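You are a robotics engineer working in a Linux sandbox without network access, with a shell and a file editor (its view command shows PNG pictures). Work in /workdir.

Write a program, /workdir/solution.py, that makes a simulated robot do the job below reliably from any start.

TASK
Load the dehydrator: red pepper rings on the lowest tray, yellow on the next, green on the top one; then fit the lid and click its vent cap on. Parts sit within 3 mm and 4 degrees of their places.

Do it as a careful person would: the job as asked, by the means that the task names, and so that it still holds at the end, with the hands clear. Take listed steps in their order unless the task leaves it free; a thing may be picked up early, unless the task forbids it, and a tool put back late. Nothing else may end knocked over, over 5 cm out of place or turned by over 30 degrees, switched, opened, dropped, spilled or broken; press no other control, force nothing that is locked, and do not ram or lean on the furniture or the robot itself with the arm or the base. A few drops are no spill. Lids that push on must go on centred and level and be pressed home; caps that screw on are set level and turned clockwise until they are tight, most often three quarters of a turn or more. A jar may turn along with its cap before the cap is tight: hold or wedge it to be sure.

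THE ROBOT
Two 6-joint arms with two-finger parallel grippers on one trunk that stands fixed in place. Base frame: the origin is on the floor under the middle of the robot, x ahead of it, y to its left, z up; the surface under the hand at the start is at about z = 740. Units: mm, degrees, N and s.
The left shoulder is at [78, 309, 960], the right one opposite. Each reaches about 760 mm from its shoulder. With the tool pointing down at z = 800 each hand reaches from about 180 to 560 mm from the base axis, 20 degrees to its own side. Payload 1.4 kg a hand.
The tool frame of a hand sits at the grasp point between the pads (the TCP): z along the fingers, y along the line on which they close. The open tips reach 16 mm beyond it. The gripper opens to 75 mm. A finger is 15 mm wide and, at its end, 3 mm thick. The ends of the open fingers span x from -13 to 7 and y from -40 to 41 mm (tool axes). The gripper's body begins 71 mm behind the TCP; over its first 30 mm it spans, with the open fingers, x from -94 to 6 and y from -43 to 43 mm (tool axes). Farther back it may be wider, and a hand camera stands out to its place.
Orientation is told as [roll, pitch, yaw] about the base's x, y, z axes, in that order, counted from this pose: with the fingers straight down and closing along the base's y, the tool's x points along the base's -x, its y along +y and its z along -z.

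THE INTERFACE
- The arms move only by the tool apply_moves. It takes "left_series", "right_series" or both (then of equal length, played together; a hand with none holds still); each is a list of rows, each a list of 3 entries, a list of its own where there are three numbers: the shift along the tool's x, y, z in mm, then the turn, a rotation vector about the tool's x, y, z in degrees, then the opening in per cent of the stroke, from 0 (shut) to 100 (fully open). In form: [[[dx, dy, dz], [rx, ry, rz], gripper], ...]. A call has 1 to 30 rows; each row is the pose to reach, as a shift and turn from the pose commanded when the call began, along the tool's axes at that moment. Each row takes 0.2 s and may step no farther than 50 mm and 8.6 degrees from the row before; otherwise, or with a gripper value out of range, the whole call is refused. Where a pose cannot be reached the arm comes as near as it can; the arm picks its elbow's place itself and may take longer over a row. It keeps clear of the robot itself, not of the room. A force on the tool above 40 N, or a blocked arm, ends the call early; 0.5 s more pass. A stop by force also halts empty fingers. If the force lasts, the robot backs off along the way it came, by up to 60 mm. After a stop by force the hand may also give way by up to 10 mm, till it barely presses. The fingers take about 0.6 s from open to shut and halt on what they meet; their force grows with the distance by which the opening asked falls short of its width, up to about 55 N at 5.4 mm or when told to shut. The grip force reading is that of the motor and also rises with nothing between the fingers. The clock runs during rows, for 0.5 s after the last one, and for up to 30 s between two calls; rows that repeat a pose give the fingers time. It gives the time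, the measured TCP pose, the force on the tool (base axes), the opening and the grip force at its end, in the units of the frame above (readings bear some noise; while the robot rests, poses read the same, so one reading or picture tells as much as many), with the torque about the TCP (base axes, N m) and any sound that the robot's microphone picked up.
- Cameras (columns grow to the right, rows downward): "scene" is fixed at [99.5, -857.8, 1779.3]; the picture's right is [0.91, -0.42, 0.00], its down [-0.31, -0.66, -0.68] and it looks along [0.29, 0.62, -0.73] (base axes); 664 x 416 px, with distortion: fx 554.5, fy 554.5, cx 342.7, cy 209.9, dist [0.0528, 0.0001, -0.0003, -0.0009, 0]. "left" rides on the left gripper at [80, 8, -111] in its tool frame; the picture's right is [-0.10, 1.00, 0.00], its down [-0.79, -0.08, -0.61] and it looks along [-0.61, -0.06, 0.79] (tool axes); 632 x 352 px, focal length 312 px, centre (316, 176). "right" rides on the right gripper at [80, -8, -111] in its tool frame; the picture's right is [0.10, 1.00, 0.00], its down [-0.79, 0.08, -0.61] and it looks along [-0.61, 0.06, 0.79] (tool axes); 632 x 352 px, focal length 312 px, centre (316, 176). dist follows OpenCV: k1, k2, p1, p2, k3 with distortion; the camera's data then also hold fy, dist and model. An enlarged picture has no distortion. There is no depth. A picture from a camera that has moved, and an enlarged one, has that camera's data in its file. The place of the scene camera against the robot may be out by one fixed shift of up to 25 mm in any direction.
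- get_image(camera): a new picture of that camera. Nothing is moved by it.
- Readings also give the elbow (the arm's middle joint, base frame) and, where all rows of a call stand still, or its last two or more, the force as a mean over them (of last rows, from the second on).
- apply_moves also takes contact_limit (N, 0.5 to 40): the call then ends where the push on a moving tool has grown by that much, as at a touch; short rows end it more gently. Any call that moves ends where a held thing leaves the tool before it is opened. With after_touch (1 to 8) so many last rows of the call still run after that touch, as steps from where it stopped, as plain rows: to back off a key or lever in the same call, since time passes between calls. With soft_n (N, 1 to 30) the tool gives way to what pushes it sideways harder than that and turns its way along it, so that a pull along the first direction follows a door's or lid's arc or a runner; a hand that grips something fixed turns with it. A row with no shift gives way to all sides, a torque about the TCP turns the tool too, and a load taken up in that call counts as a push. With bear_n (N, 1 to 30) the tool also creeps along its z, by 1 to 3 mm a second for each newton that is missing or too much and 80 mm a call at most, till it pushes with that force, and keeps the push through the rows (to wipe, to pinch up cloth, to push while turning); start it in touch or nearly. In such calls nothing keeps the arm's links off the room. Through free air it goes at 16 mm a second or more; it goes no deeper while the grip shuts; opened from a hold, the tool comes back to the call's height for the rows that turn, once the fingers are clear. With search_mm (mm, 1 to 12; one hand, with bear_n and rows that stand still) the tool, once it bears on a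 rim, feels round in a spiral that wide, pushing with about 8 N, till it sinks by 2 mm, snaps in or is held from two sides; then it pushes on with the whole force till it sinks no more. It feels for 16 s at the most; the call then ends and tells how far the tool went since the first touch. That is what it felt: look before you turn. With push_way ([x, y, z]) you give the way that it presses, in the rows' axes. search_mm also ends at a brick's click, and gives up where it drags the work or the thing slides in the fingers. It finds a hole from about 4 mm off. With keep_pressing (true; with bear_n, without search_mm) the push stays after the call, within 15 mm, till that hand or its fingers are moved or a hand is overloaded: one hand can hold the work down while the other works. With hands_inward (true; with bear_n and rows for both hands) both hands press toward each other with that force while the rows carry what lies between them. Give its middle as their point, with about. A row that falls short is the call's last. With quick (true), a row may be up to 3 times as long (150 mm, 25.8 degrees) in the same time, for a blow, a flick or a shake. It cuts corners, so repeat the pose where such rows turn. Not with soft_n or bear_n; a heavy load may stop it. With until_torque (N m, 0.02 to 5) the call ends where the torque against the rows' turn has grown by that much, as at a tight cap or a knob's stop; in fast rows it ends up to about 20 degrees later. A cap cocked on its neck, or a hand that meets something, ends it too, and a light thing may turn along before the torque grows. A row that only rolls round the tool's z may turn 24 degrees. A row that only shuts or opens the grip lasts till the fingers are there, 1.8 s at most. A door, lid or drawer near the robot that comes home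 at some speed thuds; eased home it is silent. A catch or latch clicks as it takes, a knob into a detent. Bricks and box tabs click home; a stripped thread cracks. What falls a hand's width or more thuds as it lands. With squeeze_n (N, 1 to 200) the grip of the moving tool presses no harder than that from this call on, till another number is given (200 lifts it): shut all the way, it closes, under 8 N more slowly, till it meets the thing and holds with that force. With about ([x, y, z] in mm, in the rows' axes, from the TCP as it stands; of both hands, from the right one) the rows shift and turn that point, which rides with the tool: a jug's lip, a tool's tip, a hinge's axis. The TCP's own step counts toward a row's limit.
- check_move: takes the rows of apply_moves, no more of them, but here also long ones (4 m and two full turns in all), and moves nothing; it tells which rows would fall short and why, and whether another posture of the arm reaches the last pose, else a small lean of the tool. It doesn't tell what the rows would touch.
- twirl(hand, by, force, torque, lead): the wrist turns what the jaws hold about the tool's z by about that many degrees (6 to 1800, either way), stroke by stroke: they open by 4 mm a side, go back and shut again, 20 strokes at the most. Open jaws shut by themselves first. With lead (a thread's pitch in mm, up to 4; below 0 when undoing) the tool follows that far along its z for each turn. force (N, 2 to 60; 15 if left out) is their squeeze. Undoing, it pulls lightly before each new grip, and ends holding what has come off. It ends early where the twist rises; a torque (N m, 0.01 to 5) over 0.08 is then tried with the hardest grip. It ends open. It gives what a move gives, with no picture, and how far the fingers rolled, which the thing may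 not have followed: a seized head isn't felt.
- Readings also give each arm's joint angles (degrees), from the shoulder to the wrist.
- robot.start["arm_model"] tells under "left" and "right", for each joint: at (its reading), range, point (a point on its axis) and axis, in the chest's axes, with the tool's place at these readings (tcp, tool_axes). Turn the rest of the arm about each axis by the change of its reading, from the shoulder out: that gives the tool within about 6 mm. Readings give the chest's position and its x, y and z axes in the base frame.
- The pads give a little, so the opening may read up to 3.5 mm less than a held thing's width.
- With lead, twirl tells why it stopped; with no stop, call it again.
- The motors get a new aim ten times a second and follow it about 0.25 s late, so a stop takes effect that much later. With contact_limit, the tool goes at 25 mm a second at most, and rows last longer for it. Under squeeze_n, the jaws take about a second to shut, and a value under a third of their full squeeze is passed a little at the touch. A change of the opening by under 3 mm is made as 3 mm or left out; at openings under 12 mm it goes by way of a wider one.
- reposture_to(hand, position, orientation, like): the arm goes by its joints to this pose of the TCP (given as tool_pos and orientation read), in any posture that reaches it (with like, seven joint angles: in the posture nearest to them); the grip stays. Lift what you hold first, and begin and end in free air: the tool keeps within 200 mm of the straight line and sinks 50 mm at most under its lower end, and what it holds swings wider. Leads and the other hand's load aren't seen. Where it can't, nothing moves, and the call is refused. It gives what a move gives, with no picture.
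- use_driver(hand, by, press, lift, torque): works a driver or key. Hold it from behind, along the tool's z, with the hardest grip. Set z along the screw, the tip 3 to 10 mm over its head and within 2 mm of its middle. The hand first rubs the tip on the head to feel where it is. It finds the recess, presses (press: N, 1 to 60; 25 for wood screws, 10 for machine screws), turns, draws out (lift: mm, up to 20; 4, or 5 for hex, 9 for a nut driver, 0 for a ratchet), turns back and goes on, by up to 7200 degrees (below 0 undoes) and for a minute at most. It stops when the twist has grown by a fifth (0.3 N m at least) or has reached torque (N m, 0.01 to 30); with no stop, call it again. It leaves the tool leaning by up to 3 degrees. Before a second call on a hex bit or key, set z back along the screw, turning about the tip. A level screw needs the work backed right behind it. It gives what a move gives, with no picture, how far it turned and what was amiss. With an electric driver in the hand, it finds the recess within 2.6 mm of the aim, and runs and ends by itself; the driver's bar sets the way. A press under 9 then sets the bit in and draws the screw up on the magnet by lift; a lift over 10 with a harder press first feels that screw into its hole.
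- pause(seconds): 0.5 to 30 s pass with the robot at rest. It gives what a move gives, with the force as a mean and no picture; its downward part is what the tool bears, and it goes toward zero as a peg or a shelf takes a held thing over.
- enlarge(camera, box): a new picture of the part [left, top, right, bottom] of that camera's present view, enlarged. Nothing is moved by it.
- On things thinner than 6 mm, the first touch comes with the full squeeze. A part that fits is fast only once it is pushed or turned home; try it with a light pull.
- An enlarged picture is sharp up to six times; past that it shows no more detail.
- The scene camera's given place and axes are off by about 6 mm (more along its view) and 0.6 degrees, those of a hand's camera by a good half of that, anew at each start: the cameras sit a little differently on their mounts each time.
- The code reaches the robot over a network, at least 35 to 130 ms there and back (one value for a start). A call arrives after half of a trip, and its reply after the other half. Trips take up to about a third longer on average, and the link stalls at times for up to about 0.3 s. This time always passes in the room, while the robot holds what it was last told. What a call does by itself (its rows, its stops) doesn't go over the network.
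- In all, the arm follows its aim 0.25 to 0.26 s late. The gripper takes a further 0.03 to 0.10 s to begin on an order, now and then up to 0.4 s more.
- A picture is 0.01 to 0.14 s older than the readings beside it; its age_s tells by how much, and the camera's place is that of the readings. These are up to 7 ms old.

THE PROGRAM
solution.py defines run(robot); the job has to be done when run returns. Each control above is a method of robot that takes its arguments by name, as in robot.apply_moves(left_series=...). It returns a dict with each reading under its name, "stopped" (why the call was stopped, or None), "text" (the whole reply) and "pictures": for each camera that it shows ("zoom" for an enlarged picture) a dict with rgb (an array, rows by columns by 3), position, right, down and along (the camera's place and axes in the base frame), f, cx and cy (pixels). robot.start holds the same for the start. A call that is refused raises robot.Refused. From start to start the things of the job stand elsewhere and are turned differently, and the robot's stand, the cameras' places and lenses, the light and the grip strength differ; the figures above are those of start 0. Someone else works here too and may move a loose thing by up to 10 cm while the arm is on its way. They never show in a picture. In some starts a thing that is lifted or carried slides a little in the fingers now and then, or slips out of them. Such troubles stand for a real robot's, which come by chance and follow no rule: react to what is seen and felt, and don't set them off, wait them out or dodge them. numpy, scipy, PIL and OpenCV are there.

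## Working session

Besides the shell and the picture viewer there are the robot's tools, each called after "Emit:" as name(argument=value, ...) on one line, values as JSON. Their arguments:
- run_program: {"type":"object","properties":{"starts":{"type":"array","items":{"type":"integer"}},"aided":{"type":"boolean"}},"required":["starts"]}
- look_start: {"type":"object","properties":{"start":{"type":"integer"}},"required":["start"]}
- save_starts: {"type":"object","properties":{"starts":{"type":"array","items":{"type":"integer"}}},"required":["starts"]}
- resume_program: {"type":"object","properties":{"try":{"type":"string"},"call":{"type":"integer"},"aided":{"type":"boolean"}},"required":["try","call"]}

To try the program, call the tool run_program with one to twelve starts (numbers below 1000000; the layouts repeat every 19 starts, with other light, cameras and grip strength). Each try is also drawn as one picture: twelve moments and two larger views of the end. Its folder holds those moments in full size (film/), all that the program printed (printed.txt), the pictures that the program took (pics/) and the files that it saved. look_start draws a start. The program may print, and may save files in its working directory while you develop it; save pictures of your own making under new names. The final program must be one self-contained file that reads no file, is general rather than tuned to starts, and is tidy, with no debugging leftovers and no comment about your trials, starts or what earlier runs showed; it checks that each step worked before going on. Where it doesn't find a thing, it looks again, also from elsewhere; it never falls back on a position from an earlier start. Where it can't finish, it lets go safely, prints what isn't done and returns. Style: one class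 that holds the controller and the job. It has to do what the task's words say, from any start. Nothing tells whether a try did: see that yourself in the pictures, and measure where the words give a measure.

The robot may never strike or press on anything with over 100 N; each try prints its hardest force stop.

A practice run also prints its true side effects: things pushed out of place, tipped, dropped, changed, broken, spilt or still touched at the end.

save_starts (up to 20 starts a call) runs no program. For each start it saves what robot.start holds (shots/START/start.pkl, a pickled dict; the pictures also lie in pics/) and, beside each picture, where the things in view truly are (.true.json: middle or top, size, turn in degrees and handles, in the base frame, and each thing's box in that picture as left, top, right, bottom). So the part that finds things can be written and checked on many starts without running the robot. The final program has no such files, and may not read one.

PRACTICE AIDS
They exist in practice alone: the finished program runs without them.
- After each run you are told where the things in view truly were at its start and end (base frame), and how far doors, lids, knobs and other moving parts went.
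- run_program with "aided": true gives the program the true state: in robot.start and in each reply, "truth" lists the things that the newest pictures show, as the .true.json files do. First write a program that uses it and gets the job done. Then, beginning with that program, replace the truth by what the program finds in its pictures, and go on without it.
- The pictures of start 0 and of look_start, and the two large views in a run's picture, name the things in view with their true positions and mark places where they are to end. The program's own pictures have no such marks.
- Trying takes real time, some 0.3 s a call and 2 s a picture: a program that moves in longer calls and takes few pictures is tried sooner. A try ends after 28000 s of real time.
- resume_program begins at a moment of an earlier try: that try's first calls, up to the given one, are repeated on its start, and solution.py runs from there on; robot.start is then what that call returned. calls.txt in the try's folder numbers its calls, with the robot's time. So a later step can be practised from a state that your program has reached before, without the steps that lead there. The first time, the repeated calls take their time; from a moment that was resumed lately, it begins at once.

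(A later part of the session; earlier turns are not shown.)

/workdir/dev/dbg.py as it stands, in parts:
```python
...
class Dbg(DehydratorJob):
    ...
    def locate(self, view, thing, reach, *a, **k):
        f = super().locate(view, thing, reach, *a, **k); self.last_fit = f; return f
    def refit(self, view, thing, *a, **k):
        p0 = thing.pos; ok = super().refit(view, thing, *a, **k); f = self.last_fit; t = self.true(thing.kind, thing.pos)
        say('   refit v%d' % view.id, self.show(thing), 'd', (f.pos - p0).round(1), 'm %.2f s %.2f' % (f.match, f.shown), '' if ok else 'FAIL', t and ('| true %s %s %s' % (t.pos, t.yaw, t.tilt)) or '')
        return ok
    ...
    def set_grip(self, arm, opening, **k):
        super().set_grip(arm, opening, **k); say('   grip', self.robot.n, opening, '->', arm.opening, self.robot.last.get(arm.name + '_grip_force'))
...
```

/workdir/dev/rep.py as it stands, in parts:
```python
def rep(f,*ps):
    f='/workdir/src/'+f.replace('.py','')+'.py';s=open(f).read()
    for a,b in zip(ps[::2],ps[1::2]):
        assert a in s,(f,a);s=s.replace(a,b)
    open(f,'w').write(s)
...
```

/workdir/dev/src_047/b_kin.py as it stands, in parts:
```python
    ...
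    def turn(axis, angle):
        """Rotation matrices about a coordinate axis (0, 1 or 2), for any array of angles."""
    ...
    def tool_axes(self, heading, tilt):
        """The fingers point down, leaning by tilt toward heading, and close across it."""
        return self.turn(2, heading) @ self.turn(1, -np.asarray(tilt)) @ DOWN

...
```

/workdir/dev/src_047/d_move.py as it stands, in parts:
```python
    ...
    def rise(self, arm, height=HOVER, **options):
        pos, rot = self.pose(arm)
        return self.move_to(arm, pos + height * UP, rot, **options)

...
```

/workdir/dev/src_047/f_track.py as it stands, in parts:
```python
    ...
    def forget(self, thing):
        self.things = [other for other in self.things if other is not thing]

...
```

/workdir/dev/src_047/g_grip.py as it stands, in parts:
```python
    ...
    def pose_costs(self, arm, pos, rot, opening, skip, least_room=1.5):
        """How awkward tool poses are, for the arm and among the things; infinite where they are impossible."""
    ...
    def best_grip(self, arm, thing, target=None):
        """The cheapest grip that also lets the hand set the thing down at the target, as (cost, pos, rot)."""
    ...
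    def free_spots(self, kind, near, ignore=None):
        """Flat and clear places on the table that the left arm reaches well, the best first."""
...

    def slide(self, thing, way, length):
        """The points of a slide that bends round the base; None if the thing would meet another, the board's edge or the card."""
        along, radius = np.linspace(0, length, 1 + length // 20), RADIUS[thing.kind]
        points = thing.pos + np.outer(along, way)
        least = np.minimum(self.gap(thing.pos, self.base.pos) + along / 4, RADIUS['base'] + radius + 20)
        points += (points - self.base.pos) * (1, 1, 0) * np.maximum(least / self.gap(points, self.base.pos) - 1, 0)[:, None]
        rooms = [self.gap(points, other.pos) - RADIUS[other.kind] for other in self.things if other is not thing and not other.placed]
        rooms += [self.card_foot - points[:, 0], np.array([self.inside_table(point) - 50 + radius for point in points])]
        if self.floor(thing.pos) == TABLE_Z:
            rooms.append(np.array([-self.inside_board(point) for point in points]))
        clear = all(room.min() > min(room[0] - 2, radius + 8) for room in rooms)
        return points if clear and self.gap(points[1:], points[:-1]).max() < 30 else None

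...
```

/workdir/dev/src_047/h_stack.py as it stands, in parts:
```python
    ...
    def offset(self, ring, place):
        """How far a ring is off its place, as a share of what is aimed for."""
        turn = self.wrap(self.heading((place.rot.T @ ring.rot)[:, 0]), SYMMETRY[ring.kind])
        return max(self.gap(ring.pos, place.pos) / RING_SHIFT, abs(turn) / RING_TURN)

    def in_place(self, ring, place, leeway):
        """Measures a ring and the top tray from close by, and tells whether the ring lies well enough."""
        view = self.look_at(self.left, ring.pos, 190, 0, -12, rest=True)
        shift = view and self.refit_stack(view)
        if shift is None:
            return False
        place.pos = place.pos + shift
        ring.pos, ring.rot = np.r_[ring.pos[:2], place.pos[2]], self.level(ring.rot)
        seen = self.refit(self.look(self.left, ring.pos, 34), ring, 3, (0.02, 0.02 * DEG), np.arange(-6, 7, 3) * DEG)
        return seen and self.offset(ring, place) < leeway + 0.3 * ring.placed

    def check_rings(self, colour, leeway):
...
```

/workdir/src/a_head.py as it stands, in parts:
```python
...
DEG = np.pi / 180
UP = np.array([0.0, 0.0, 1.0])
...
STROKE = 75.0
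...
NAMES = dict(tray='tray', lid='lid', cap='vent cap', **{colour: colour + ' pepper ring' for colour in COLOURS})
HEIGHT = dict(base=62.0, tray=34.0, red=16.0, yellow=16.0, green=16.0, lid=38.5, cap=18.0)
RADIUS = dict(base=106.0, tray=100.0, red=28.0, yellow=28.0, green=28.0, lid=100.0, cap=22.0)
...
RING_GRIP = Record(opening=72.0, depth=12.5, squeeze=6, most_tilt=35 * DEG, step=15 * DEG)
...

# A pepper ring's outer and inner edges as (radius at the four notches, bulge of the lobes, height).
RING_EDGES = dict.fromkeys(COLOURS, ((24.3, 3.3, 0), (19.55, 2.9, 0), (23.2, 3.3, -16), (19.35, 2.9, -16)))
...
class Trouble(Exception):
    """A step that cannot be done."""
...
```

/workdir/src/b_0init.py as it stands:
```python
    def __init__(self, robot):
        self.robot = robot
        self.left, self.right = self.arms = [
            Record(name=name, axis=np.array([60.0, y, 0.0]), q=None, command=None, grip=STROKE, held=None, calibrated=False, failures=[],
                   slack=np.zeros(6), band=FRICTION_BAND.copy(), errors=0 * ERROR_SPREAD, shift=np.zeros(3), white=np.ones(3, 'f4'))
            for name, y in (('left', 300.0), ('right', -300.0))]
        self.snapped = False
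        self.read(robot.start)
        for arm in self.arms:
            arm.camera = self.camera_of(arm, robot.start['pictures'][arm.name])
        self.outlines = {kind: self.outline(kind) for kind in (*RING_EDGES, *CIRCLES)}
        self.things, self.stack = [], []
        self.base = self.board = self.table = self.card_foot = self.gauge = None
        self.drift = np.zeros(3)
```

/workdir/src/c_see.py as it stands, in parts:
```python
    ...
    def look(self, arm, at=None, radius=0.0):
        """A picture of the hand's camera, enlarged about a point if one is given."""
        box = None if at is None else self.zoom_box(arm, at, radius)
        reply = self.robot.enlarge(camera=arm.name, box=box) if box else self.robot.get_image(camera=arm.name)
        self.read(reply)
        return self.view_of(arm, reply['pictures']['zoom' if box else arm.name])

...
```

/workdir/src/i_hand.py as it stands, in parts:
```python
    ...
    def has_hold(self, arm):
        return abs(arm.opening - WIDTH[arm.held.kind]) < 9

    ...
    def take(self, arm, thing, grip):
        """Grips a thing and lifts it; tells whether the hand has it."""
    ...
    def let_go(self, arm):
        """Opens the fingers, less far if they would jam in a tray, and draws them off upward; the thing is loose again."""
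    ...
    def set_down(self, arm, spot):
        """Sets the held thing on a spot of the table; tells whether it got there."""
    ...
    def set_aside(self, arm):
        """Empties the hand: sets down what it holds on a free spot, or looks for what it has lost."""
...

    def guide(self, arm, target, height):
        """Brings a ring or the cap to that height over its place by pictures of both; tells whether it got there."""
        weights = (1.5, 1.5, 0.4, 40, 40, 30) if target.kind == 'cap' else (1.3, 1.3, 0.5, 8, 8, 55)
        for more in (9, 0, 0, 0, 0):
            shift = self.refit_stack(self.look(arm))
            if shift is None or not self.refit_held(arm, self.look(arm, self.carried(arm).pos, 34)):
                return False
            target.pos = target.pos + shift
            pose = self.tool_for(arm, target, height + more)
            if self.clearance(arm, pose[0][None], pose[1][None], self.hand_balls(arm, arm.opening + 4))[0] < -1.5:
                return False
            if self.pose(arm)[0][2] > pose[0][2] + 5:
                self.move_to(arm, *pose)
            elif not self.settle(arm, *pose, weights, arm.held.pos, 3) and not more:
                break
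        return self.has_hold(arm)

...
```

```bash
cd /workdir && cat src/c_see.py src/c_see2.py
```

```text
    # ---------------------------------------------------------------- pictures

    def look(self, arm, at=None, radius=0.0):
        """A picture of the hand's camera, enlarged about a point if one is given."""
        box = None if at is None else self.zoom_box(arm, at, radius)
        reply = self.robot.enlarge(camera=arm.name, box=box) if box else self.robot.get_image(camera=arm.name)
        self.read(reply)
        return self.view_of(arm, reply['pictures']['zoom' if box else arm.name])

    def zoom_box(self, arm, at, radius):
        view = self.place_camera(Record(arm=arm, q=arm.q, slack=arm.slack, f=arm.camera.f, centre=arm.camera.centre))
        height, width = arm.camera.shape
        around = np.linspace(0, 2 * np.pi, 16)
        pixels = self.project(view, at + radius * np.c_[np.cos(around), np.sin(around), 0 * around])
        size = np.array([width, height]) * max(1 / 6, (np.ptp(pixels, axis=0) / (width, height)).max())
        if size[0] > 0.85 * width:
            return None
        corner = np.clip((pixels.min(0) + pixels.max(0) - size) / 2, 0, (width, height) - size)
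        return [int(v) for v in (*corner, *(corner + size))]

    def camera_of(self, arm, picture):
        """A camera's data, with its place told in the tool's frame."""
        pos, rot = self.forward(arm, arm.q)
        left, _, right = np.linalg.svd(np.array([picture['right'], picture['down'], picture['along']]).T)
        return Record(mount=rot.T @ (picture['position'] - pos), axes=rot.T @ left @ right, **self.lens(picture))

    @staticmethod
    def lens(picture):
        return dict(f=picture['f'], centre=np.array([picture['cx'], picture['cy']]) - 0.5, shape=picture['rgb'].shape[:2])

    def view_of(self, arm, picture):
        view = Record(arm=arm, q=arm.q, slack=arm.slack, opening=arm.opening, **self.lens(picture))
        view.rgb = cv2.GaussianBlur(picture['rgb'].astype('f4'), (0, 0), 0.7) * arm.white
        view.grey = view.rgb.mean(2)
        view.tones = np.dstack([view.grey, 100 * np.log((view.rgb[..., 2] + 6) / (view.rgb[..., 0] + 6))])
        self.place_camera(view)
        rays = (np.dstack([*np.meshgrid(*map(np.arange, view.shape[::-1])), np.full(view.shape, view.f)]) - (*view.centre, 0)) @ view.rot.T
        drop = min(PLATFORM_Z - view.pos[2], 0)
        view.free = np.float32(view.pos[0] + rays[..., 0] * drop / np.minimum(rays[..., 2], -1) > PLATFORM_X)
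        for part in self.gripper_parts(view.opening, 2.0 if arm.calibrated else 6.0):
            cv2.fillConvexPoly(view.free, cv2.convexHull(self.project(view, view.tcp + part @ view.tool.T).astype('i4')), 0)
        return view

    def place_camera(self, view, errors=None):
        """Gives the view the true poses of its tool and camera."""
        errors = view.arm.errors if errors is None else errors
        view.tcp, view.tool = self.forward(view.arm, view.q + self.bias(errors, view.q) - BACKLASH * view.slack)
        view.pos = view.tcp + view.tool @ (view.arm.camera.mount + errors[6:9])
        view.rot = view.tool @ self.matrix(errors[9:12]) @ view.arm.camera.axes
        return view

    @staticmethod
    def gripper_parts(opening, margin):
        """Corner points, in the tool's frame, of convex pieces that cover the gripper."""
        half = opening / 2
        parts = [[(x, y, z) for x in (-94, 6 + margin) for y in (-half - 30, half + 30) for z in (margin - 71, -100)]]
        cuts = [(16 + margin, -6, 3), (-10, -22, 6), (-35, -48, 17), (-68, -94, 35)]
        for side, upper in itertools.product((-1, 1), range(3)):
            parts.append([(x, side * y, z) for z, back, thick in cuts[upper:upper + 2]
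                          for x in (back - margin, 6 + margin) for y in (half - margin, half + thick + margin)])
        return [np.array(part, float) for part in parts]

    @staticmethod
    def project(view, points):
        local = (points - view.pos) @ view.rot
        return local[..., :2] / np.maximum(local[..., 2:], 5) * view.f + view.centre

    @staticmethod
    def sample(image, pixels):
        shape = pixels.shape[:-1] + image.shape[2:]
        if not pixels.size:
            return np.zeros(shape, 'f4')
        grid = np.clip(pixels, -99, 9999).reshape(-1, pixels.shape[-2], 2).astype('f4')
        return cv2.remap(image, grid, None, cv2.INTER_LINEAR).reshape(shape)

    def plan_view(self, view, image, centre, half, step):
        """The picture as seen from above at the height of centre, and which of its cells are in sight."""
        line = np.arange(-half, half + step / 2, step)
        cells = centre + np.stack([*np.meshgrid(line, line), np.zeros((len(line),) * 2)], -1)
        pixels = self.project(view, cells)
        return self.sample(image, pixels), self.sample(view.free, pixels) > 0.99, cells

    # ---------------------------------------------------------------- fitting outlines to pictures

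    def outline(self, kind):
        """Edge points of a thing as rows of position, outward normal, brighter side and bluer side."""
        rows = []
        if kind in RING_EDGES:
            angle = np.arange(2.5, 360, 5) * DEG
            for notch, bulge, z in RING_EDGES[kind]:
                radius, rise = notch + bulge * abs(np.sin(2 * angle)), 2 * bulge * np.cos(2 * angle) * np.sign(np.sin(2 * angle))
                facing = angle - np.arctan2(rise, radius)
                rows.append(np.c_[radius * np.cos(angle), radius * np.sin(angle), z + 0 * angle,
                                  np.cos(facing), np.sin(facing), np.zeros((len(angle), 3))])
        for radius, z, *sides in CIRCLES.get(kind, ()):
            angle = np.linspace(0, 2 * np.pi, int(np.clip(1.5 * radius, 40, 120)), endpoint=False)
            normal = np.c_[np.cos(angle), np.sin(angle), 0 * angle]
            rows.append(np.c_[radius * normal + z * UP, normal, np.tile(sides, (len(angle), 1))])
        if kind == 'cap':
            slot = np.array([(x, y, 0, *normal, 0, 1, 0) for x, y, *normal in SLOT], float)
            rows += [np.c_[slot[:, :3] @ rot, slot[:, 3:6] @ rot, slot[:, 6:]] for rot in self.turn(2, np.arange(8) * 45 * DEG)]
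        return np.vstack(rows)

    def in_sight(self, view, thing, points):
        """Those edge points that are not behind the thing's own wall or hub."""
        def passes(z):
            return np.hypot(*(points[:, :2] + (z - depth) / (eye[2] - depth) * (eye[:2] - points[:, :2])).T)

        eye, depth = (view.pos - thing.pos) @ thing.rot, points[:, 2:3]
        facing = ((eye - points[:, :3]) * points[:, 3:6]).sum(1)
        if thing.kind in RING_EDGES:
            seen = np.where(np.hypot(*points[:, :2].T) > 22.7, facing > 0.2 * eye[2], passes(0) < 18)
        elif thing.kind in ('lid', 'cap'):
            seen = (points[:, 2] > -9) | ((facing > 8) != (points[:, 2] == -PLATE_DEPTH))
        else:
            seen = passes(0) < 95
        if thing.kind == 'tray':
            seen &= (np.min([passes(z) for z in (-8, -16, -24)], 0) > 19) | (points[:, 2] > -9)
        return points[seen | (points[:, 2] > -1)]

    def slope(self, view, pixels, across, sides):
        """How strongly the picture changes across an edge, in the sense that the edge should have."""
        signed, slope = sides.any(-1), 0
        if signed.any():
            slope = ((self.sample(view.tones, pixels + 0.6 * across) - self.sample(view.tones, pixels - 0.6 * across)) * sides).sum(-1)
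        if signed.all():
            return slope
        ahead, behind = self.sample(view.rgb, pixels + 0.6 * across), self.sample(view.rgb, pixels - 0.6 * across)
        change = ahead - behind
        either = 180 * np.linalg.norm(change - 0.65 * change.mean(-1, keepdims=True), axis=-1) / ((ahead + behind).mean(-1) + 50)
        return np.where(signed, slope, either)

    def edge_frame(self, view, pos, rot, points):
        """Pixels of edge points, unit vectors across the edges, and pixels per mm along these."""
        place = pos[..., None, :] + points[:, :3] @ np.swapaxes(rot, -1, -2)
        normal = points[:, 3:6] @ np.swapaxes(rot, -1, -2)
        pixels = self.project(view, place)
        across = (self.project(view, place + np.cross(normal, rot[..., None, :, 2])) - pixels)[..., ::-1] * (1, -1)
        across /= np.linalg.norm(across, axis=-1, keepdims=True) + 1e-9
        scale = ((self.project(view, place + normal) - pixels) * across).sum(-1)
        return pixels, across * np.sign(scale)[..., None], abs(scale)

    def find_edges(self, view, thing, points, reach):
        """The best edge within reach (mm) of each point; tells which were in view and which were found."""
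        pixels, across, scale = self.edge_frame(view, thing.pos, thing.rot, points)
        window = np.maximum(reach * scale, 1.5)[:, None]
        steps = np.linspace(-1, 1, 2 * int(np.clip(2 * window.max(), 4, 30)) + 1) * (window + 0.5)
        line = pixels[:, None] + steps[..., None] * across[:, None]
        slope = self.slope(view, line, across[:, None], points[:, None, 6:])
        seen = self.sample(view.free, line).min(1) > 0.99
        best = np.clip((slope * np.exp(-0.5 * (steps / window) ** 2)).argmax(1), 1, steps.shape[1] - 2)
        row = np.arange(len(points))
        before, peak, after = (slope[row, best + k] for k in (-1, 0, 1))
        curve = np.minimum(before - 2 * peak + after, -1e-6)
        shift = steps[row, best] + np.clip(0.5 * (before - after) / curve, -1, 1) * (steps[:, 1] - steps[:, 0])
        return pixels + shift[:, None] * across, across, seen, seen & (peak > 1.5) & (curve < -1e-5)

    def best_pose(self, view, thing, shifts, turns):
        """The thing moved by that shift and turn (of two equally long lists) which meets the most edges."""
        points = self.in_sight(view, thing, self.outlines[thing.kind])
        points = points[::1 + len(points) // 250]
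        pos, rot, score = thing.pos + shifts, self.matrix(turns) @ thing.rot, np.zeros(len(shifts))
        for batch in np.array_split(np.arange(len(shifts)), 1 + len(shifts) // 400):
            pixels, across, _ = self.edge_frame(view, pos[batch], rot[batch], points)
            score[batch] = (np.tanh(self.slope(view, pixels, across, points[:, 6:]) / 20) * self.sample(view.free, pixels)).sum(1)
        return Record(kind=thing.kind, pos=pos[score.argmax()], rot=rot[score.argmax()])

    def fit(self, view, start, reaches, prior=None, spread=(30, 10 * DEG)):
        """Fits a thing's outline to the picture, keeping its height and lean near the prior's by spread.

        The result tells the share of the edge points in view that fit, and the share in view."""
        prior = prior or start
        thing = Record(kind=start.kind, pos=start.pos, rot=start.rot, match=0.0, shown=0.0)
        stiffness = np.diag(1 / np.array([50, 50, spread[0], spread[1], spread[1], 1 if start.kind in (*RING_EDGES, 'cap') else 1e-3]) ** 2)
        for reach in reaches:
            points = self.in_sight(view, thing, self.outlines[thing.kind])
            found, across, seen, good = self.find_edges(view, thing, points, reach)
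            if good.sum() < 15:
                thing.match = 0.0
                return thing
            found, across, local = found[good], across[good], points[good, :3]
            pixel = max(1.0, view.f / view.arm.camera.f) ** 0.5
            for _ in range(4):
                lever = local @ thing.rot.T
                pixels = self.project(view, thing.pos + lever)
                miss = ((pixels - found) * across).sum(1)
                moves = np.stack([((self.project(view, thing.pos + lever + 0.1 * axis) - pixels) * across).sum(1) * 10
                                  for axis in np.eye(3)], 1)
                moves = np.c_[moves, np.cross(lever, moves)]
                noise = max(1.5 * np.median(abs(miss)), 0.3 * pixel)
                weight = min(1.0, 30 / len(miss)) / (noise ** 2 + miss ** 2)
                offset = np.r_[thing.pos - prior.pos, self.vector(thing.rot @ prior.rot.T)]
                step = -np.linalg.solve(moves.T @ (moves * weight[:, None]) + stiffness,
                                        moves.T @ (weight * miss) + stiffness @ offset)
                thing.pos, thing.rot = thing.pos + step[:3], self.matrix(step[3:]) @ thing.rot
            thing.match, thing.shown = (abs(miss) < 0.7 * pixel).sum() / seen.sum(), seen.mean()
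        return thing

    @staticmethod
    def peaks(score, count, apart):
        score = score.copy()
        for _ in range(count):
            row, column = np.unravel_index(score.argmax(), score.shape)
            yield row, column, score[row, column]
            cv2.circle(score, (int(column), int(row)), int(apart), -1e9, -1)

    def round_centres(self, view, centre, half, inner, outer, count):
        """Places about which the edges between two radii run in circles."""
        step = 1.0 if outer < 30 else 1.5
        plan, seen, cells = self.plan_view(view, view.grey, centre, half + outer, step)
        plan = np.log(cv2.GaussianBlur(plan, (0, 0), 0.7) + 25)
        edge = cv2.Sobel(plan, -1, 1, 0) + 1j * cv2.Sobel(plan, -1, 0, 1)
        edge = edge ** 2 / (abs(edge) ** 2 + 0.04) * cv2.erode(seen.astype('u1'), np.ones((5, 5)))
        line = np.arange(-int(outer / step), int(outer / step) + 1) * step
        ray = line[None] + 1j * line[:, None]
        kernel = ray ** 2 / (abs(ray) + 0.1) ** 3 * (abs(ray) >= inner) * (abs(ray) <= outer)
        score = cv2.filter2D(edge.real, -1, kernel.real) + cv2.filter2D(edge.imag, -1, kernel.imag)
        score[self.gap(cells, centre) > half] = -1e9
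        return [cells[row, column] for row, column, _ in self.peaks(score, count, 2 * outer / 3 / step)]

    def follow_circles(self, view, middle):
        """Refines the middle and lean of the base's deck so that the edges on it run in circles."""
        rows, columns = np.nonzero(cv2.erode(view.free, np.ones((5, 5))))
        slope = np.stack([cv2.Scharr(view.grey, -1, *order)[rows, columns] for order in ((1, 0), (0, 1))], 1)
        pixels, strength = np.c_[columns, rows] - view.centre, np.linalg.norm(slope, axis=1) + 1e-6
        rays = np.c_[pixels, np.full(len(rows), view.f)] @ view.rot.T
        planes = np.c_[slope, -(slope * pixels).sum(1) / view.f] @ view.rot.T

        def spokes(x, chosen):
            centre, normal = middle + (x[0], x[1], 0), self.matrix([x[2], x[3], 0])[:, 2]
            depth = (centre - view.pos) @ normal / np.minimum(rays[chosen] @ normal, -1e-3)
            return view.pos + rays[chosen] * depth[:, None] - centre, np.cross(planes[chosen], normal)

        def misses(x, chosen):
            spoke, tangent = spokes(x, chosen)
            return (spoke * tangent).sum(1) / np.linalg.norm(spoke, axis=1) / np.linalg.norm(tangent, axis=1)

        x, strong = np.zeros(4), np.flatnonzero(strength > 100)
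        for tolerance in (0.3, 0.1, 0.04):
            near = strong[abs(np.linalg.norm(spokes(x, strong)[0], axis=1) - 48) < 36]
            if len(near) < 200:
                break
            near = near[strength[near] > np.median(strength[near])]
            x = least_squares(misses, x, args=(near[::1 + len(near) // 800],), loss='cauchy', f_scale=tolerance,
                              bounds=([-60, -60, -0.25, -0.25], [60, 60, 0.25, 0.25]), x_scale=[1, 1, 0.01, 0.01], max_nfev=15).x
        return middle + (x[0], x[1], 0), self.matrix([x[2], x[3], 0])

    def find_base(self, view, centre, half):
        """The base by the rings on its deck; works with a camera that is not yet calibrated."""
        for middle in self.round_centres(view, centre - 8.8 * UP, half, 24, 84, 3):
            middle, rot = self.follow_circles(view, middle)
            shifts = (middle - view.pos) * np.linspace(-0.2, 0.2, 61)[:, None]
            guess = self.best_pose(view, Record(kind='base', pos=middle + 8.8 * rot[:, 2], rot=rot), shifts, 0 * shifts)
            base = self.fit(view, guess, (3, 3, 2, 1.5))
            if base.match > 0.75 and base.shown > 0.4:
                return base
        return None


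    # ---------------------------------------------------------------- finding things

    def locate(self, view, thing, reach, spread=(30, 10 * DEG), turns=(0.0,)):
        """Fits the thing within reach (mm) of where it is thought to be, trying the given turns about its axis."""
        step = max(1.0, 0.9 * np.linalg.norm(thing.pos - view.pos) / view.arm.camera.f)
        line = np.arange(-(reach // step), reach // step + 1) * step
        grid = np.array([cell for cell in itertools.product(line, line, turns) if np.hypot(*cell[:2]) <= reach + step / 2])
        guess = self.best_pose(view, thing, grid * (1, 1, 0), np.outer(grid[:, 2], thing.rot[:, 2]))
        return self.fit(view, guess, (2.5, 1.5, 1.2, 1), thing, spread)

    def spots(self, view, image, centre, half, inside, outside, least):
        """Places where the image is higher between the radii inside than in nearly all parts of the band outside."""
        step = inside[1] / 12
        plan, seen, cells = self.plan_view(view, image, centre, half + outside[1], step)
        line = np.arange(-int(outside[1] / step), int(outside[1] / step) + 1) * step
        ray = line[None] + 1j * line[:, None]

        def means(band):
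            for sector in range(6):
                kernel = (abs(ray) >= band[0]) & (abs(ray) <= band[1]) & (np.angle(ray) // (60 * DEG) % 6 == sector)
                total, share = (cv2.filter2D(part.astype('f4'), -1, kernel / kernel.sum()) for part in (plan * seen, seen))
                yield np.where(share > 0.3, total / np.maximum(share, 0.3), np.nan)

        within, around = np.sort(list(means(inside)), axis=0), -np.sort(-np.array(list(means(outside))), axis=0)
        score = np.nan_to_num(within[:5].mean(0) - around[1:5].mean(0)) * (self.gap(cells, centre) < half)
        return [cells[row, column] for row, column, value in self.peaks(score, 14, 1.5 * inside[1] / step) if value > least]

    def circle_votes(self, view, kind, centre, half, least):
        """Places at the height of centre where the picture has the edges of this kind of thing."""
        step, outline = 1.5, self.outlines[kind][self.outlines[kind][:, 6:].any(1)]
        levels, score = np.unique(outline[:, 2]), 0
        for z in levels:
            points = outline[outline[:, 2] == z]
            image = np.log(view.grey + 15) if points[:, 6].any() else view.tones[..., 1] / 100
            plan, seen, cells = self.plan_view(view, image, centre + z * UP, half + 100, step)
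            edge = np.array([cv2.Sobel(plan, -1, *order) for order in ((1, 0), (0, 1))]) * cv2.erode(seen.astype('u1'), np.ones((3, 3)))
            edge /= np.hypot(*edge) + 0.5
            for axis in (0, 1):
                kernel = np.zeros((141, 141), 'f4')
                np.add.at(kernel, tuple(70 + np.round(points[:, 1::-1] / step).astype(int).T), points[:, 3 + axis] * points[:, 6:].sum(1))
                score += cv2.filter2D(edge[axis], -1, kernel / len(points) / len(levels), borderType=cv2.BORDER_CONSTANT)
        score *= self.gap(cells, centre) < half
        return [np.r_[cells[row, column, :2], centre[2]] for row, column, value in self.peaks(score, 4, 100 / step) if value > least]

    @staticmethod
    def tints(rgb):
        """How much colours look like a pepper, like something grey and like the cutting board (0 to 1)."""
        red, green, blue = np.moveaxis(np.log(rgb + 6), -1, 0)
        pepper = np.max([(red - green - 0.55) / 0.4, (green - blue - 0.65) / 0.5, (green - np.maximum(red, blue)) / 0.12], 0)
        grey = np.exp(-(np.maximum(red - blue, 0) / 0.3) ** 2)
        return Record(pepper=np.clip(pepper, 0, 1), grey=grey, board=np.clip((2 * green - red - blue) / 0.12, 0, 1))

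    def ring_colour(self, view, ring):
        """The colour of a fitted ring, by its top or its wall; None if too little of it fits and looks like pepper.

        Yellow that is too bright for the camera's red looks green, so no such pixel counts as green."""
        top, foot = self.outlines[ring.kind].reshape(2, 144, -1)
        best, share = None, 1 - ring.match
        for points in ((top[:72, :3] + top[72:, :3]) / 2, self.in_sight(view, ring, foot)[:, :3] + 7 * UP):
            pixels = self.project(view, ring.pos + points @ ring.rot.T)
            colours = self.sample(view.rgb, pixels)[self.sample(view.free, pixels) > 0.99]
            pepper = self.tints(colours).pepper > 0.4
            if len(colours) >= 15 and pepper.mean() > share:
                best, share = colours[pepper], pepper.mean()
        if best is None:
            return None
        red, green, _ = np.maximum(best + 1 - best[:, 2:] / 2, 1).T
        hues = np.minimum(green / red, np.where(best[:, 0] > 240 * view.arm.white[0], 0.9, np.inf))
        return COLOURS[np.searchsorted((0.45, 1.0), np.median(hues))]

    def find_ring(self, view, middle):
        """The ring whose wall is seen about that point; it may lie higher or lower than thought, or lean on something."""
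        found, turns, ray = [], np.arange(-45, 45, 10) * DEG, (view.pos - middle) / (view.pos - middle)[2]
        spread = (8, 8 * DEG) if np.linalg.norm(middle - view.pos) < 300 else (2, 2 * DEG)
        guesses = [(np.eye(3), reach, higher) for reach, higher in ((7, 0), (18, 0), (12, 7), (12, 14), (12, -8))]
        guesses += [(rot, 8, 3) for rot in self.matrix(self.turn(2, np.arange(6) * 60 * DEG)[:, 0] * 17 * DEG)]
        for rot, reach, higher in guesses:
            if middle[2] + higher > TABLE_Z + 3 and all(ring.match < 0.75 for ring in found):
                found.append(self.locate(view, Record(kind='red', pos=middle + higher * ray + 8 * rot[:, 2], rot=rot), reach, spread, turns))
        return max(found, key=lambda ring: ring.match - 0.2 * self.lean(ring.rot) - 0.008 * abs(ring.pos[2] - 8 - middle[2]))

    def is_print(self, view, middle):
        """Whether the line of sight to a point meets the card, which has drawings of the parts."""
        return self.card_distance(np.linspace(view.pos, middle, 20)).min() < 8

    def turn_to_spokes(self, view, tray):
        """Gives a tray the turn of its 36 spokes."""
        angle = np.arange(360) * DEG
        points = np.vstack([np.c_[radius * np.cos(angle), radius * np.sin(angle), np.full(360, -GRID_DEPTH), angle] for radius in (53, 64, 74)])
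        points = self.in_sight(view, tray, points)
        pixels = self.project(view, tray.pos + points[:, :3] @ tray.rot.T)
        seen = self.sample(view.free, pixels) > 0.99
        if seen.sum() > 60:
            light = np.log(self.sample(view.grey, pixels)[seen] + 10)
            tray.rot = tray.rot @ self.turn(2, np.angle((light - light.mean()) @ np.exp(36j * points[seen, 3])) / 36)

    def front_of_base(self, views):
        """The heading of the dark label on the base's wall."""
        angle, total, count = np.arange(720) * DEG / 2, 0, 1e-6
        ring = RADIUS['base'] * np.c_[np.cos(angle), np.sin(angle), 0 * angle]
        for view, middle in views:
            label, wall = (self.project(view, middle + ring + np.array(depths)[:, None, None] * UP) for depths in LABEL_DEPTHS)
            eye = view.pos - middle - ring
            facing = np.maximum((eye * ring).sum(1) / np.linalg.norm(eye, axis=1) / RADIUS['base'] - 0.25, 0)
            weight = facing * (self.sample(view.free, np.vstack([label, wall])).min(0) > 0.99)
            dark = 1 - self.sample(view.grey, label).mean(0) / (self.sample(view.grey, wall).mean(0) + 1)
            total, count = total + weight * (np.clip(dark / 0.4, 0, 1) - 0.5), count + weight
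        box = abs(self.wrap(angle[:, None] - angle)) < LABEL_HALF_ANGLE
        return angle[(box @ (total / (count + 0.02))).argmax()]

    @staticmethod
    def along_sight(view, point, z):
        """The point moved along the line of sight to that height."""
        return point + (point - view.pos) * (z - point[2]) / (point[2] - view.pos[2])

    def on_floor(self, view, point, height):
        """The point moved along the line of sight to that height over the table or board, unless it is on the stack."""
        return point if point[2] - height > BOARD_Z + 20 else self.along_sight(view, point, self.floor(point) + height)

    def discover(self, view, centre, half, kinds):
        """All things of these kinds that the picture shows within half of centre, a point of the floor."""
        found, tints = [], self.tints(view.rgb)
        if set(kinds) & set(COLOURS):
            for middle in self.spots(view, tints.pepper, centre + 9 * UP, half, (18, 28), (37, 44), 0.2):
                if not self.is_print(view, middle):
                    ring = self.find_ring(view, self.on_floor(view, middle, 8))
                    ring.kind = self.ring_colour(view, ring)
                    found.append(ring)
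        if 'cap' in kinds:
            for middle in self.spots(view, tints.grey, centre + 12 * UP, half, (0, 18), (32, 40), 0.3):
                cap = Record(kind='cap', pos=self.on_floor(view, middle, 13) + 5 * UP, rot=np.eye(3))
                found.append(self.locate(view, cap, 8, (3, 2 * DEG), np.arange(0, 45, 5) * DEG))
        for kind in {'tray', 'lid'} & set(kinds):
            for top in self.circle_votes(view, kind, centre + HEIGHT[kind] * UP, half, LEAST_VOTES[kind]):
                part = self.locate(view, Record(kind=kind, pos=self.on_floor(view, top, HEIGHT[kind]), rot=np.eye(3)), 12, (8, 3 * DEG))
                tray = part if kind == 'tray' else self.locate(view, Record(kind='tray', pos=part.pos + HUB_DEPTH * UP, rot=np.eye(3)), 5, (8, 3 * DEG))
                found.append(tray if tray.match > 0.5 else part)
        return [thing for thing in found if thing.kind in kinds and thing.match > LEAST_MATCH[thing.kind] and thing.shown > 0.5
                and not self.is_print(view, thing.pos)]
```

```bash
cd /workdir && cat dev/dbg.py dev/full.py dev/exp.py dev/t24.py; ls runs 2>/dev/null | tail; ls
```

```text
# ======== development only
import pickle, time, os
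from PIL import Image
np.set_printoptions(precision=2, suppress=True, linewidth=200)
LOG = open('log.txt', 'w')
def say(*a): print(*a, file=LOG, flush=True)
def kind_of(t):
    n = t['name']; return ([k for k in COUNT if k in n.split()[-1] or (k in COLOURS and n.startswith(k))] + [''])[0]
class Spy:
    limit = 1700
    def __init__(s, r, n=0): s.r = r; s.start = r.start; s.Refused = r.Refused; s.n = n; s.pics = 0; s.last = r.start; s.truth = r.start.get('truth'); s.time = 0
    def __getattr__(s, k):
        f = getattr(s.r, k)
        def call(**kw):
            s.n += 1; out = f(**kw); s.last = out; s.time = out.get('time_s', s.time)
            if out.get('truth'): s.truth = out['truth']
            if s.n == s.limit: raise Trouble('call limit')
            for a in ('left', 'right'):
                F = np.linalg.norm(out.get(a + '_wrist_force', 0))
                if F > 22 and k == 'apply_moves' and a + '_series' in kw: say('    force', s.n, a, np.array(out[a + '_wrist_force']), 'joints', out.get(a + '_joint angles'))
            if out.get('stopped'): say('  !! STOPPED', s.n, k, out['stopped'])
            extra = [l for l in out.get('text', '').split('\n') if l.strip() and not l.startswith(('left_', 'right_', 'chest', 'time', 'head pan'))]
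            if k in ('apply_moves', 'pause') and (ALLTEXT or any(w in out.get('text', '') for w in ('as far as', 'sound', 'heard', 'click', 'thud'))): say('  !! TEXT', s.n, k, extra)
            return out
        return call
class Dbg(DehydratorJob):
    tag = ''
    def __init__(self, robot, state=None):
        if state is None: super().__init__(Spy(robot)); return
        d = pickle.loads(state); self.snapped = False; self.gauge = None; self.drift = np.zeros(3); self.table = np.array([[170, -340], [860, 870.]]); vars(self).update(d); [(vars(a).setdefault("failures", []), vars(a).setdefault("calibrated", True)) for a in self.arms]; self.robot = Spy(robot, d['ncall'])
        if self.gauge and hasattr(self.gauge, 'axis'): self.gauge.foot = self.gauge.axis
        self.outlines = {kind: self.outline(kind) for kind in (*RING_EDGES, *CIRCLES)}
    def checkpoint(self, name):
        pickle.dump({**{k: v for k, v in vars(self).items() if k not in ('robot', 'outlines')}, 'ncall': self.robot.n}, open('ck_%s.pkl' % name, 'wb'))
        say('CHECKPOINT', name, 'call', self.robot.n, 'time', self.robot.time)
    def view_of(self, arm, picture):
        v = super().view_of(arm, picture); r = self.robot; r.pics += 1; v.id = r.pics
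        pickle.dump(dict(pic={k: x for k, x in picture.items() if k != 'rgb'}, png=cv2.imencode('.png', picture['rgb'])[1],
                         arm=Record(**{k: x for k, x in vars(arm).items() if k not in ('sights',)}), nsights=int(arm.calibrated),
                         things=self.things, stack=self.stack, board=self.board,
                         truth=r.last.get('truth'), tag=self.tag, call=r.n), open('v%03d.pkl' % r.pics, 'wb'))
        return v
    def true(self, kind, near):
        c = [t for t in (self.robot.truth or []) if kind_of(t) == kind]
        if not c: return None
        t = min(c, key=lambda t: np.linalg.norm(np.array(t['centre']) + HEIGHT[kind] / 2 * UP - near))
        return Record(pos=np.array(t['centre']) + HEIGHT[kind] / 2 * UP, yaw=t['yaw'], tilt=t['tilt'])
    def show(self, t):
        return '%s %s yaw %.1f lean %.1f' % (t.kind, t.pos.round(1), self.heading(self.level(t.rot)[:, 0]) / DEG, self.lean(t.rot) / DEG)
    def locate(self, view, thing, reach, *a, **k):
        f = super().locate(view, thing, reach, *a, **k); self.last_fit = f; return f
    def refit(self, view, thing, *a, **k):
        p0 = thing.pos; ok = super().refit(view, thing, *a, **k); f = self.last_fit; t = self.true(thing.kind, thing.pos)
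        say('   refit v%d' % view.id, self.show(thing), 'd', (f.pos - p0).round(1), 'm %.2f s %.2f' % (f.match, f.shown), '' if ok else 'FAIL', t and ('| true %s %s %s' % (t.pos, t.yaw, t.tilt)) or '')
        return ok
    def settle(self, arm, pos, rot, *a, **k):
        n = self.robot.n; m = super().settle(arm, pos, rot, *a, **k)
        say('   settle', m, 'moves', (self.pose(arm)[0] - pos).round(1), (self.vector(self.pose(arm)[1] @ rot.T) / DEG).round(1)); return m
    def set_grip(self, arm, opening, **k):
        super().set_grip(arm, opening, **k); say('   grip', self.robot.n, opening, '->', arm.opening, self.robot.last.get(arm.name + '_grip_force'))
    def follow(self, arm, path, *a, **kw):
        q0 = self.angles(arm); ok = super().follow(arm, path, *a, **kw)
        prev = path[-2] if len(path) > 1 else q0
        if VERBOSE or not ok: say('    mv', self.robot.n, arm.name[0], 'dq', ((path[-1] - prev) / DEG).round(1), 'err', (self.angles(arm) - path[-1]) / DEG, 'xyz', (self.pose(arm)[0] - self.forward(arm, path[-1])[0]).round(1), '' if ok else 'FAIL')
        return ok
def _trace(name):
    f = getattr(DehydratorJob, name)
    def g(self, *a, **k):
        say('>' + name, self.robot.n, *[self.show(x) if hasattr(x, 'kind') else getattr(x, 'name', x if isinstance(x, str) else 'cost %.1f tilt %.0f' % (x.cost, np.arccos(-x.rot[2, 2]) / DEG) if hasattr(x, 'cost') else '') for x in a])
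        self.tag = name; r = f(self, *a, **k)
        if name in ('take', 'inspect', 'seat', 'guide', 'click_on', 'rehearse', 'relay', 'set_down', 'in_place') and not r: say('<' + name, 'FAILED')
        if name in ('add_part', 'add_rings', 'clear_base'): self.checkpoint('%d_%s' % (len(self.stack), name))
        if name == 'survey': self.checkpoint('survey'); say('table', self.table.ravel(), 'card', self.card_foot, 'board', self.board.round().ravel()); [say('  thing', self.show(t)) for t in self.things]
        if name == 'measure_drift': t = self.true(self.stack[-1].kind, self.stack[-1].pos); b = self.true('base', self.base.pos); say('<drift', self.stack[-1].kind, self.drift[:2], t and b and (t.pos - b.pos)[:2])
        if name == 'check_rings': say('<check_rings empty', len(r))
        return r
    setattr(Dbg, name, g)
for _n in 'nudge measure_drift in_place take inspect seat guide click_on relay drag set_down set_aside check_rings check_part rehearse survey add_part add_rings clear_base'.split(): _trace(_n)
VERBOSE = False
ALLTEXT = False
STATE = None
def run(robot):
    x = Dbg(robot); x.work(); say('END', x.robot.n, x.robot.time, time.process_time())
class X(Dbg):
    def trays(j):
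        j.look(j.left); return np.array(sorted([x['centre'] for x in j.robot.truth if kind_of(x) == 'tray'], key=lambda c: c[2]))[:, :2]
    def main(j):
        arm = j.left
        j.refit_held(arm, j.look(arm))
        target = j.handiest(arm, j.place_on_top('lid'))
        for n in range(8):
            t0 = j.trays(); n0 = j.robot.n
            ok = j.seat(arm, target); t1 = j.trays(); c = j.carried(arm).pos - target.pos
            j.ease(arm, target, 14); t2 = j.trays()
            j.rise(arm, 26); j.refit_held(arm, j.look(arm))
            print(n, ok, j.robot.n - n0, c.round(1), 'before', t0[-1], 'seat', (t1 - t0)[-1], 'lift', (t2 - t1)[-1])
            target.pos = target.pos + np.r_[(t2 - t0)[-1], 0]
def run(robot): X(robot, STATE).main()
# upright against upturned outline in the close pictures of rings on a tray
from off import *
g,j=offline();DEG=g['DEG'];R=g['Record'];rows=[];ims=[]
for D in sorted(glob.glob('/workdir/runs/047*')):
    fs=sorted(glob.glob(D+'/v*.pkl'));L=open(D+'/log.txt').read().split('\n')
    import re
    for i,l in enumerate(L):
        if not l.startswith('>in_place'): continue
        m=[re.match(r'\s+refit v(\d+) (\w+) \[(.*?)\] yaw (\S+).*true \[.*?\] \S+ (\S+)',x) for x in L[i+1:i+4]];m=[x for x in m if x and x[2]!='tray']
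        if not m: continue
        m=m[0];v=loadv(j,D+'/v%03d.pkl'%int(m[1]));pos=np.array(m[3].split(),float);rot=j.turn(2,float(m[4])*DEG)
        f=[j.locate(v,R(kind=k,pos=pos,rot=rot),r,(0.02,0.02*DEG),np.arange(-6,7,3)*DEG) for k,r in (('red',3),('upturned',6))]
        rows.append((int(m[5]),f[0].match,f[1].match))
        if int(m[5])>90 and len(ims)<4: ims+=[draw(j,v,[x]) for x in f]
r=np.array(rows);up=r[:,0]<90
for n,m in (('upright',up),('upturned',~up)): print(n,m.sum(),'\n',np.percentile(np.c_[r[m,1:],r[m,2]-r[m,1]],[0,5,50,95,100],axis=0).T)
mont(ims,2)
047_start136
047_start138
047_start142
047_start144
047_start145
047_start146
047_start147
047_start148
047_start149
047_start150
__pycache__
dev
mk.sh
pics
runs
shots
solution.py
src
start0
```

```bash
cd /workdir && ls runs/047_start149 | grep -v '^v[0-9]' ; grep -n "CHECKPOINT\|in_place\|set_aside\|>take\|>guide" runs/047_start149/log.txt | sed -n 28,75p; cat dev/off.py dev/rep.py; cat runs/047_start149/printed.txt; ls runs/047_start149/*.txt
```

```text
calls.txt
ck_1_clear_base.pkl
ck_2_add_part.pkl
ck_2_add_rings.pkl
ck_2_clear_base.pkl
ck_3_add_part.pkl
ck_survey.pkl
film
film.png
log.txt
pics
printed.txt
solution.py
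287:>set_aside 464 left
301:>take 490 left yellow [616.3 108.1 755.4] yaw 35.5 lean 0.6 cost 8.0 tilt 30
308:>guide 504 left yellow [534.3 217.5 841.4] yaw 1.0 lean 0.0 
324:>in_place 519 yellow [533.2 218.2 837.3] yaw -0.5 lean 1.6 yellow [533.9 216.9 841.9] yaw -179.0 lean 0.0 
327:<in_place FAILED
329:>take 523 left yellow [533.8 220.6 842.2] yaw -0.5 lean 0.0 cost 4.1 tilt 10
336:>guide 537 left yellow [534.5 219.3 842.2] yaw 1.0 lean 0.0 
352:>in_place 550 yellow [533.3 219.  837.2] yaw -0.8 lean 1.5 yellow [534.  216.4 841.7] yaw -179.0 lean 0.0 
355:<in_place FAILED
357:>take 554 left yellow [533.4 221.3 842.2] yaw -0.8 lean 0.0 cost 4.1 tilt 10
364:>guide 565 left yellow [534.1 218.8 842.2] yaw 1.0 lean 0.0 
381:>in_place 580 yellow [528.8 220.  844.6] yaw -3.2 lean 0.8 yellow [533.8 217.3 841.4] yaw -179.0 lean 0.0 
384:<in_place FAILED
386:>take 584 left yellow [529.7 221.9 842.2] yaw -3.2 lean 0.0 cost 4.1 tilt 10
393:>guide 595 left yellow [534.7 219.2 842.2] yaw 1.0 lean 0.0 
415:>in_place 613 yellow [534.3 218.  836.1] yaw 0.2 lean 0.8 yellow [533.6 216.5 841.6] yaw -179.0 lean 0.0 
418:<in_place FAILED
420:>take 617 left yellow [534.7 220.9 842. ] yaw 0.2 lean 0.0 cost 4.1 tilt 10
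427:>guide 629 left yellow [534.  219.4 842. ] yaw 1.0 lean 0.0 
446:>in_place 646 yellow [533.5 218.1 836.9] yaw 1.2 lean 1.1 yellow [533.6 216.5 841.3] yaw -179.0 lean 0.0 
449:<in_place FAILED
451:>take 650 left yellow [533.7 221.1 842.2] yaw 1.2 lean 0.0 cost 4.0 tilt 10
458:>guide 661 left yellow [533.8 219.5 842.2] yaw 1.0 lean 0.0 
478:>in_place 686 yellow [533.2 218.2 837.1] yaw 0.7 lean 1.5 yellow [533.4 216.4 841.6] yaw -179.0 lean 0.0 
481:<in_place FAILED
483:>take 690 left yellow [533.7 220.2 842.2] yaw 0.7 lean 0.0 cost 4.0 tilt 10
490:>guide 701 left yellow [533.8 218.3 842.2] yaw 1.0 lean 0.0 
507:>in_place 715 yellow [534.7 218.1 836.2] yaw 0.7 lean 0.9 yellow [533.5 216.5 841.6] yaw -179.0 lean 0.0 
510:<in_place FAILED
512:>take 719 left yellow [534.9 220.5 842.3] yaw 0.7 lean 0.0 cost 4.1 tilt 10
519:>guide 730 left yellow [533.7 218.9 842.3] yaw 1.0 lean 0.0 
537:>in_place 747 yellow [533.  217.3 836.9] yaw 1.1 lean 1.4 yellow [532.9 216.1 841.6] yaw -179.0 lean 0.0 
540:<in_place FAILED
542:>take 751 left yellow [533.6 220.1 842.3] yaw 1.1 lean 0.0 cost 4.0 tilt 10
549:>guide 765 left yellow [533.4 218.9 842.3] yaw 1.0 lean 0.0 
566:>in_place 781 yellow [533.7 219.4 836.4] yaw 1.0 lean 0.9 yellow [533.1 216.9 841.6] yaw -179.0 lean 0.0 
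569:<in_place FAILED
571:>take 785 left yellow [534.2 222.2 842.2] yaw 1.0 lean 0.0 cost 4.1 tilt 10
578:>guide 799 left yellow [533.6 219.7 842.2] yaw 1.0 lean 0.0 
598:>in_place 814 yellow [529.1 220.2 842.9] yaw 0.2 lean 0.7 yellow [533.3 217.1 841.7] yaw -179.0 lean 0.0 
601:<in_place FAILED
603:>take 818 left yellow [529.4 221.6 842.3] yaw 0.2 lean 0.0 cost 4.1 tilt 10
610:>guide 829 left yellow [533.6 218.6 842.3] yaw 1.0 lean 0.0 
630:>in_place 851 yellow [532.1 218.1 837.3] yaw 2.7 lean 1.9 yellow [532.8 216.6 841.3] yaw -179.0 lean 0.0 
633:<in_place FAILED
635:>take 855 left yellow [533.  219.6 842.1] yaw 2.7 lean 0.0 cost 4.0 tilt 10
642:>guide 868 left yellow [533.7 218.1 842.1] yaw 1.0 lean 0.0 
662:>in_place 890 yellow [531.7 218.4 836.4] yaw 0.1 lean 1.3 yellow [532.8 216.4 841.4] yaw -179.0 lean 0.0 
import sys,pickle,glob,json,time,numpy as np
from PIL import Image
np.set_printoptions(precision=2,suppress=True,linewidth=170)
def build(names):
    g={};exec(compile(''.join(open(f'/workdir/src/{n}.py').read() for n in names),'core','exec'),g);return g
import cv2
def draw(j,v,things,sc=1,crop=None):
    im=cv2.resize(np.clip(255*(np.maximum(v.rgb,0)/255)**.7,0,255).astype('u1'),None,fx=sc,fy=sc,interpolation=cv2.INTER_CUBIC)
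    m=cv2.resize(v.free,None,fx=sc,fy=sc)<.5;im[m,2]=np.minimum(im[m,2].astype(int)+50,255)
    for t in things:
        if t is None: continue
        if isinstance(t,np.ndarray): cv2.circle(im,tuple(((j.project(v,t)+.5)*sc).astype(int)),3,(255,0,255),-1);continue
        S=j.in_sight(v,t,j.outlines[t.kind])
        for p in j.project(v,t.pos+S[:,:3]@t.rot.T): cv2.circle(im,tuple(np.round((p+.5)*sc-.5).astype(int)),0,(0,255,255),-1)
        p=j.project(v,t.pos)*sc;cv2.putText(im,'%s %.2f %.2f'%(t.kind[0],getattr(t,'match',0),getattr(t,'shown',0)),(int(p[0])-20,int(p[1])),0,.35,(255,255,255))
    return im
def mont(ims,cols,name='/workdir/dev/m1.png'):
    h=max(i.shape[0] for i in ims);w=max(i.shape[1] for i in ims);rows=-(-len(ims)//cols);o=np.zeros((rows*h,cols*w,3),'u1')
    for k,i in enumerate(ims): o[k//cols*h:k//cols*h+i.shape[0],k%cols*w:k%cols*w+i.shape[1]]=i
    Image.fromarray(o).save(name)
def offline(extra=()):
    import os
    g=build(sorted(f[:-3] for f in os.listdir('/workdir/src') if f.endswith('.py')));C=g['DehydratorJob'];j=C.__new__(C)
    j.outlines={k:j.outline(k) for k in (*g['RING_EDGES'],*g['CIRCLES'])};j.things=[];return g,j
def loadv(j,f,errors=None,white=None):
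    d=pickle.load(open(f,'rb'));a=d['arm'];a.calibrated=bool(d['nsights']);a.held=None;a.shift=getattr(a,'shift',np.zeros(3))
    if errors is not None: a.errors=errors;a.calibrated=True
    if white is not None: a.white=white
    v=j.view_of(a,dict(d['pic'],rgb=cv2.imdecode(d['png'],1)));v.tag=d['tag'];v.truth=d['truth'];v.file=f;v.call=d['call'];return v
def rep(f,*ps):
    f='/workdir/src/'+f.replace('.py','')+'.py';s=open(f).read()
    for a,b in zip(ps[::2],ps[1::2]):
        assert a in s,(f,a);s=s.replace(a,b)
    open(f,'w').write(s)
def meth(f,name,new):
    import re
    f='/workdir/src/'+f.replace('.py','')+'.py';s=open(f).read()
    m=re.search(r'(    @staticmethod\n)?    def %s\(.*?\n\n(?=    (def |@|# --)|\Z)'%name,s,re.S);assert m,name
    open(f,'w').write(s[:m.start()]+(new.strip('\n')+'\n\n' if new else '')+s[m.end():])
The left hand missed or lost a yellow pepper ring; looking for it.
Stopped: the yellow rings could not all be laid. Not done: lay the yellow rings; fit the tray for the green rings; lay the green rings; fit the lid; click the vent cap on.
runs/047_start149/calls.txt
runs/047_start149/log.txt
runs/047_start149/printed.txt
```

```bash
cd /workdir/dev && rm -rf src_047b && cp -r ../src src_047b && python3 - <<'EOF'
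from rep import *
rep('a_head',
"# A pepper ring's outer and inner edges as (radius at the four notches, bulge of the lobes, height).",
"""# A ring is turned over by taking it, standing it on its edge, taking it anew and laying it down: the tilt of
# the fingers and the height of the ring's middle each time, and the place of that middle in the tool's frame.
SWING_TILTS, SWING_HEIGHTS, PINCH = np.array([50, -40, 50, -30]) * DEG, np.array([8, 24, 26, 12]), np.array([3.0, 0.0, 12.0])

# A pepper ring's outer and inner edges as (radius at the four notches, bulge of the lobes, height). It tapers.""")
rep('b_0init',"self.things, self.stack = [], []","self.things, self.stack, self.upturned = [], [], []")
rep('h_stack',
"""        seen = self.refit(self.look(self.left, ring.pos, 34), ring, 3, (0.02, 0.02 * DEG), np.arange(-6, 7, 3) * DEG)
        return seen and self.offset(ring, place) < leeway + 0.3 * ring.placed
""",
"""        view, flat = self.look(self.left, ring.pos, 34), dict(spread=(0.02, 0.02 * DEG), turns=np.arange(-6, 7, 3) * DEG)
        if self.refit(view, ring, 3, **flat):
            return self.offset(ring, place) < leeway + 0.3 * ring.placed
        upright, upturned = (self.locate(view, Record(kind=kind, pos=ring.pos, rot=ring.rot), 6, **flat) for kind in (ring.kind, 'upturned'))
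        if upturned.match > max(upright.match + 0.1, 0.35):
            self.upturned.append(ring)
        return False
""")
rep('g_grip',
"    def slide(self, thing, way, length):",
'''    def plan_swings(self, arm, ring):
        """A free spot with room for turning a ring over, and the four tool poses that do it."""
        headings = np.arange(0, 360, 15) * DEG
        rot = self.tool_axes(headings[:, None], SWING_TILTS)
        for spot in self.free_spots(ring.kind, ring.pos):
            pos = spot.pos + np.outer(SWING_HEIGHTS - HEIGHT[ring.kind], UP) - rot @ PINCH
            cost = self.pose_costs(arm, pos, rot, STROKE, [], 5.0).sum(1)
            if cost.min() < np.inf:
                best = cost.argmin()
                return Record(kind=ring.kind, pos=spot.pos, rot=self.turn(2, headings[best])), list(zip(pos[best], rot[best]))
        raise Trouble(f'there is no room to turn a {NAMES[ring.kind]} over')

    def slide(self, thing, way, length):''')
rep('i_hand',
"    def guide(self, arm, target, height):",
'''    def turn_over(self, arm, ring):
        """Turns an upturned ring over on the table by two swings of the hand, between which it stands on its edge."""
        spot, (first, standing, anew, last) = self.plan_swings(arm, ring)
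        grip = self.best_grip(arm, ring, spot)
        if grip.cost < np.inf and self.take(arm, ring, grip) and self.set_down(arm, spot):
            ring = self.things[-1]
            if self.take(arm, ring, Record(pos=(first[0] - spot.pos) @ ring.rot, rot=ring.rot.T @ first[1])):
                self.lower_to(arm, *standing)
                self.set_grip(arm, STROKE)
                ring.pos, arm.held = spot.pos + (2 * RADIUS[ring.kind] - HEIGHT[ring.kind]) * UP, None
                self.things.append(ring)
                self.rise(arm)
                self.lower_to(arm, *anew)
                self.set_grip(arm, 0, squeeze_n=RING_GRIP.squeeze)
                self.forget(ring)
                arm.held = Record(kind=ring.kind, pos=(spot.pos - last[0]) @ last[1], rot=last[1].T @ spot.rot)
                self.rise(arm)
                self.lower_to(arm, *last)
        if arm.held and self.has_hold(arm):
            self.let_go(arm)
        elif arm.held:
            self.set_aside(arm)

    def guide(self, arm, target, height):''')
EOF
sed -n 1,5p ../src/g_grip.py
```

```text
    # ---------------------------------------------------------------- choosing grips

    def grips(self, kind):
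        """Tool poses in a thing's own frame, by heading and tilt."""
        heading, tilt = np.meshgrid(np.arange(0, 2 * np.pi - 0.01, GRIPS[kind].step), TILTS, indexing='ij')
```

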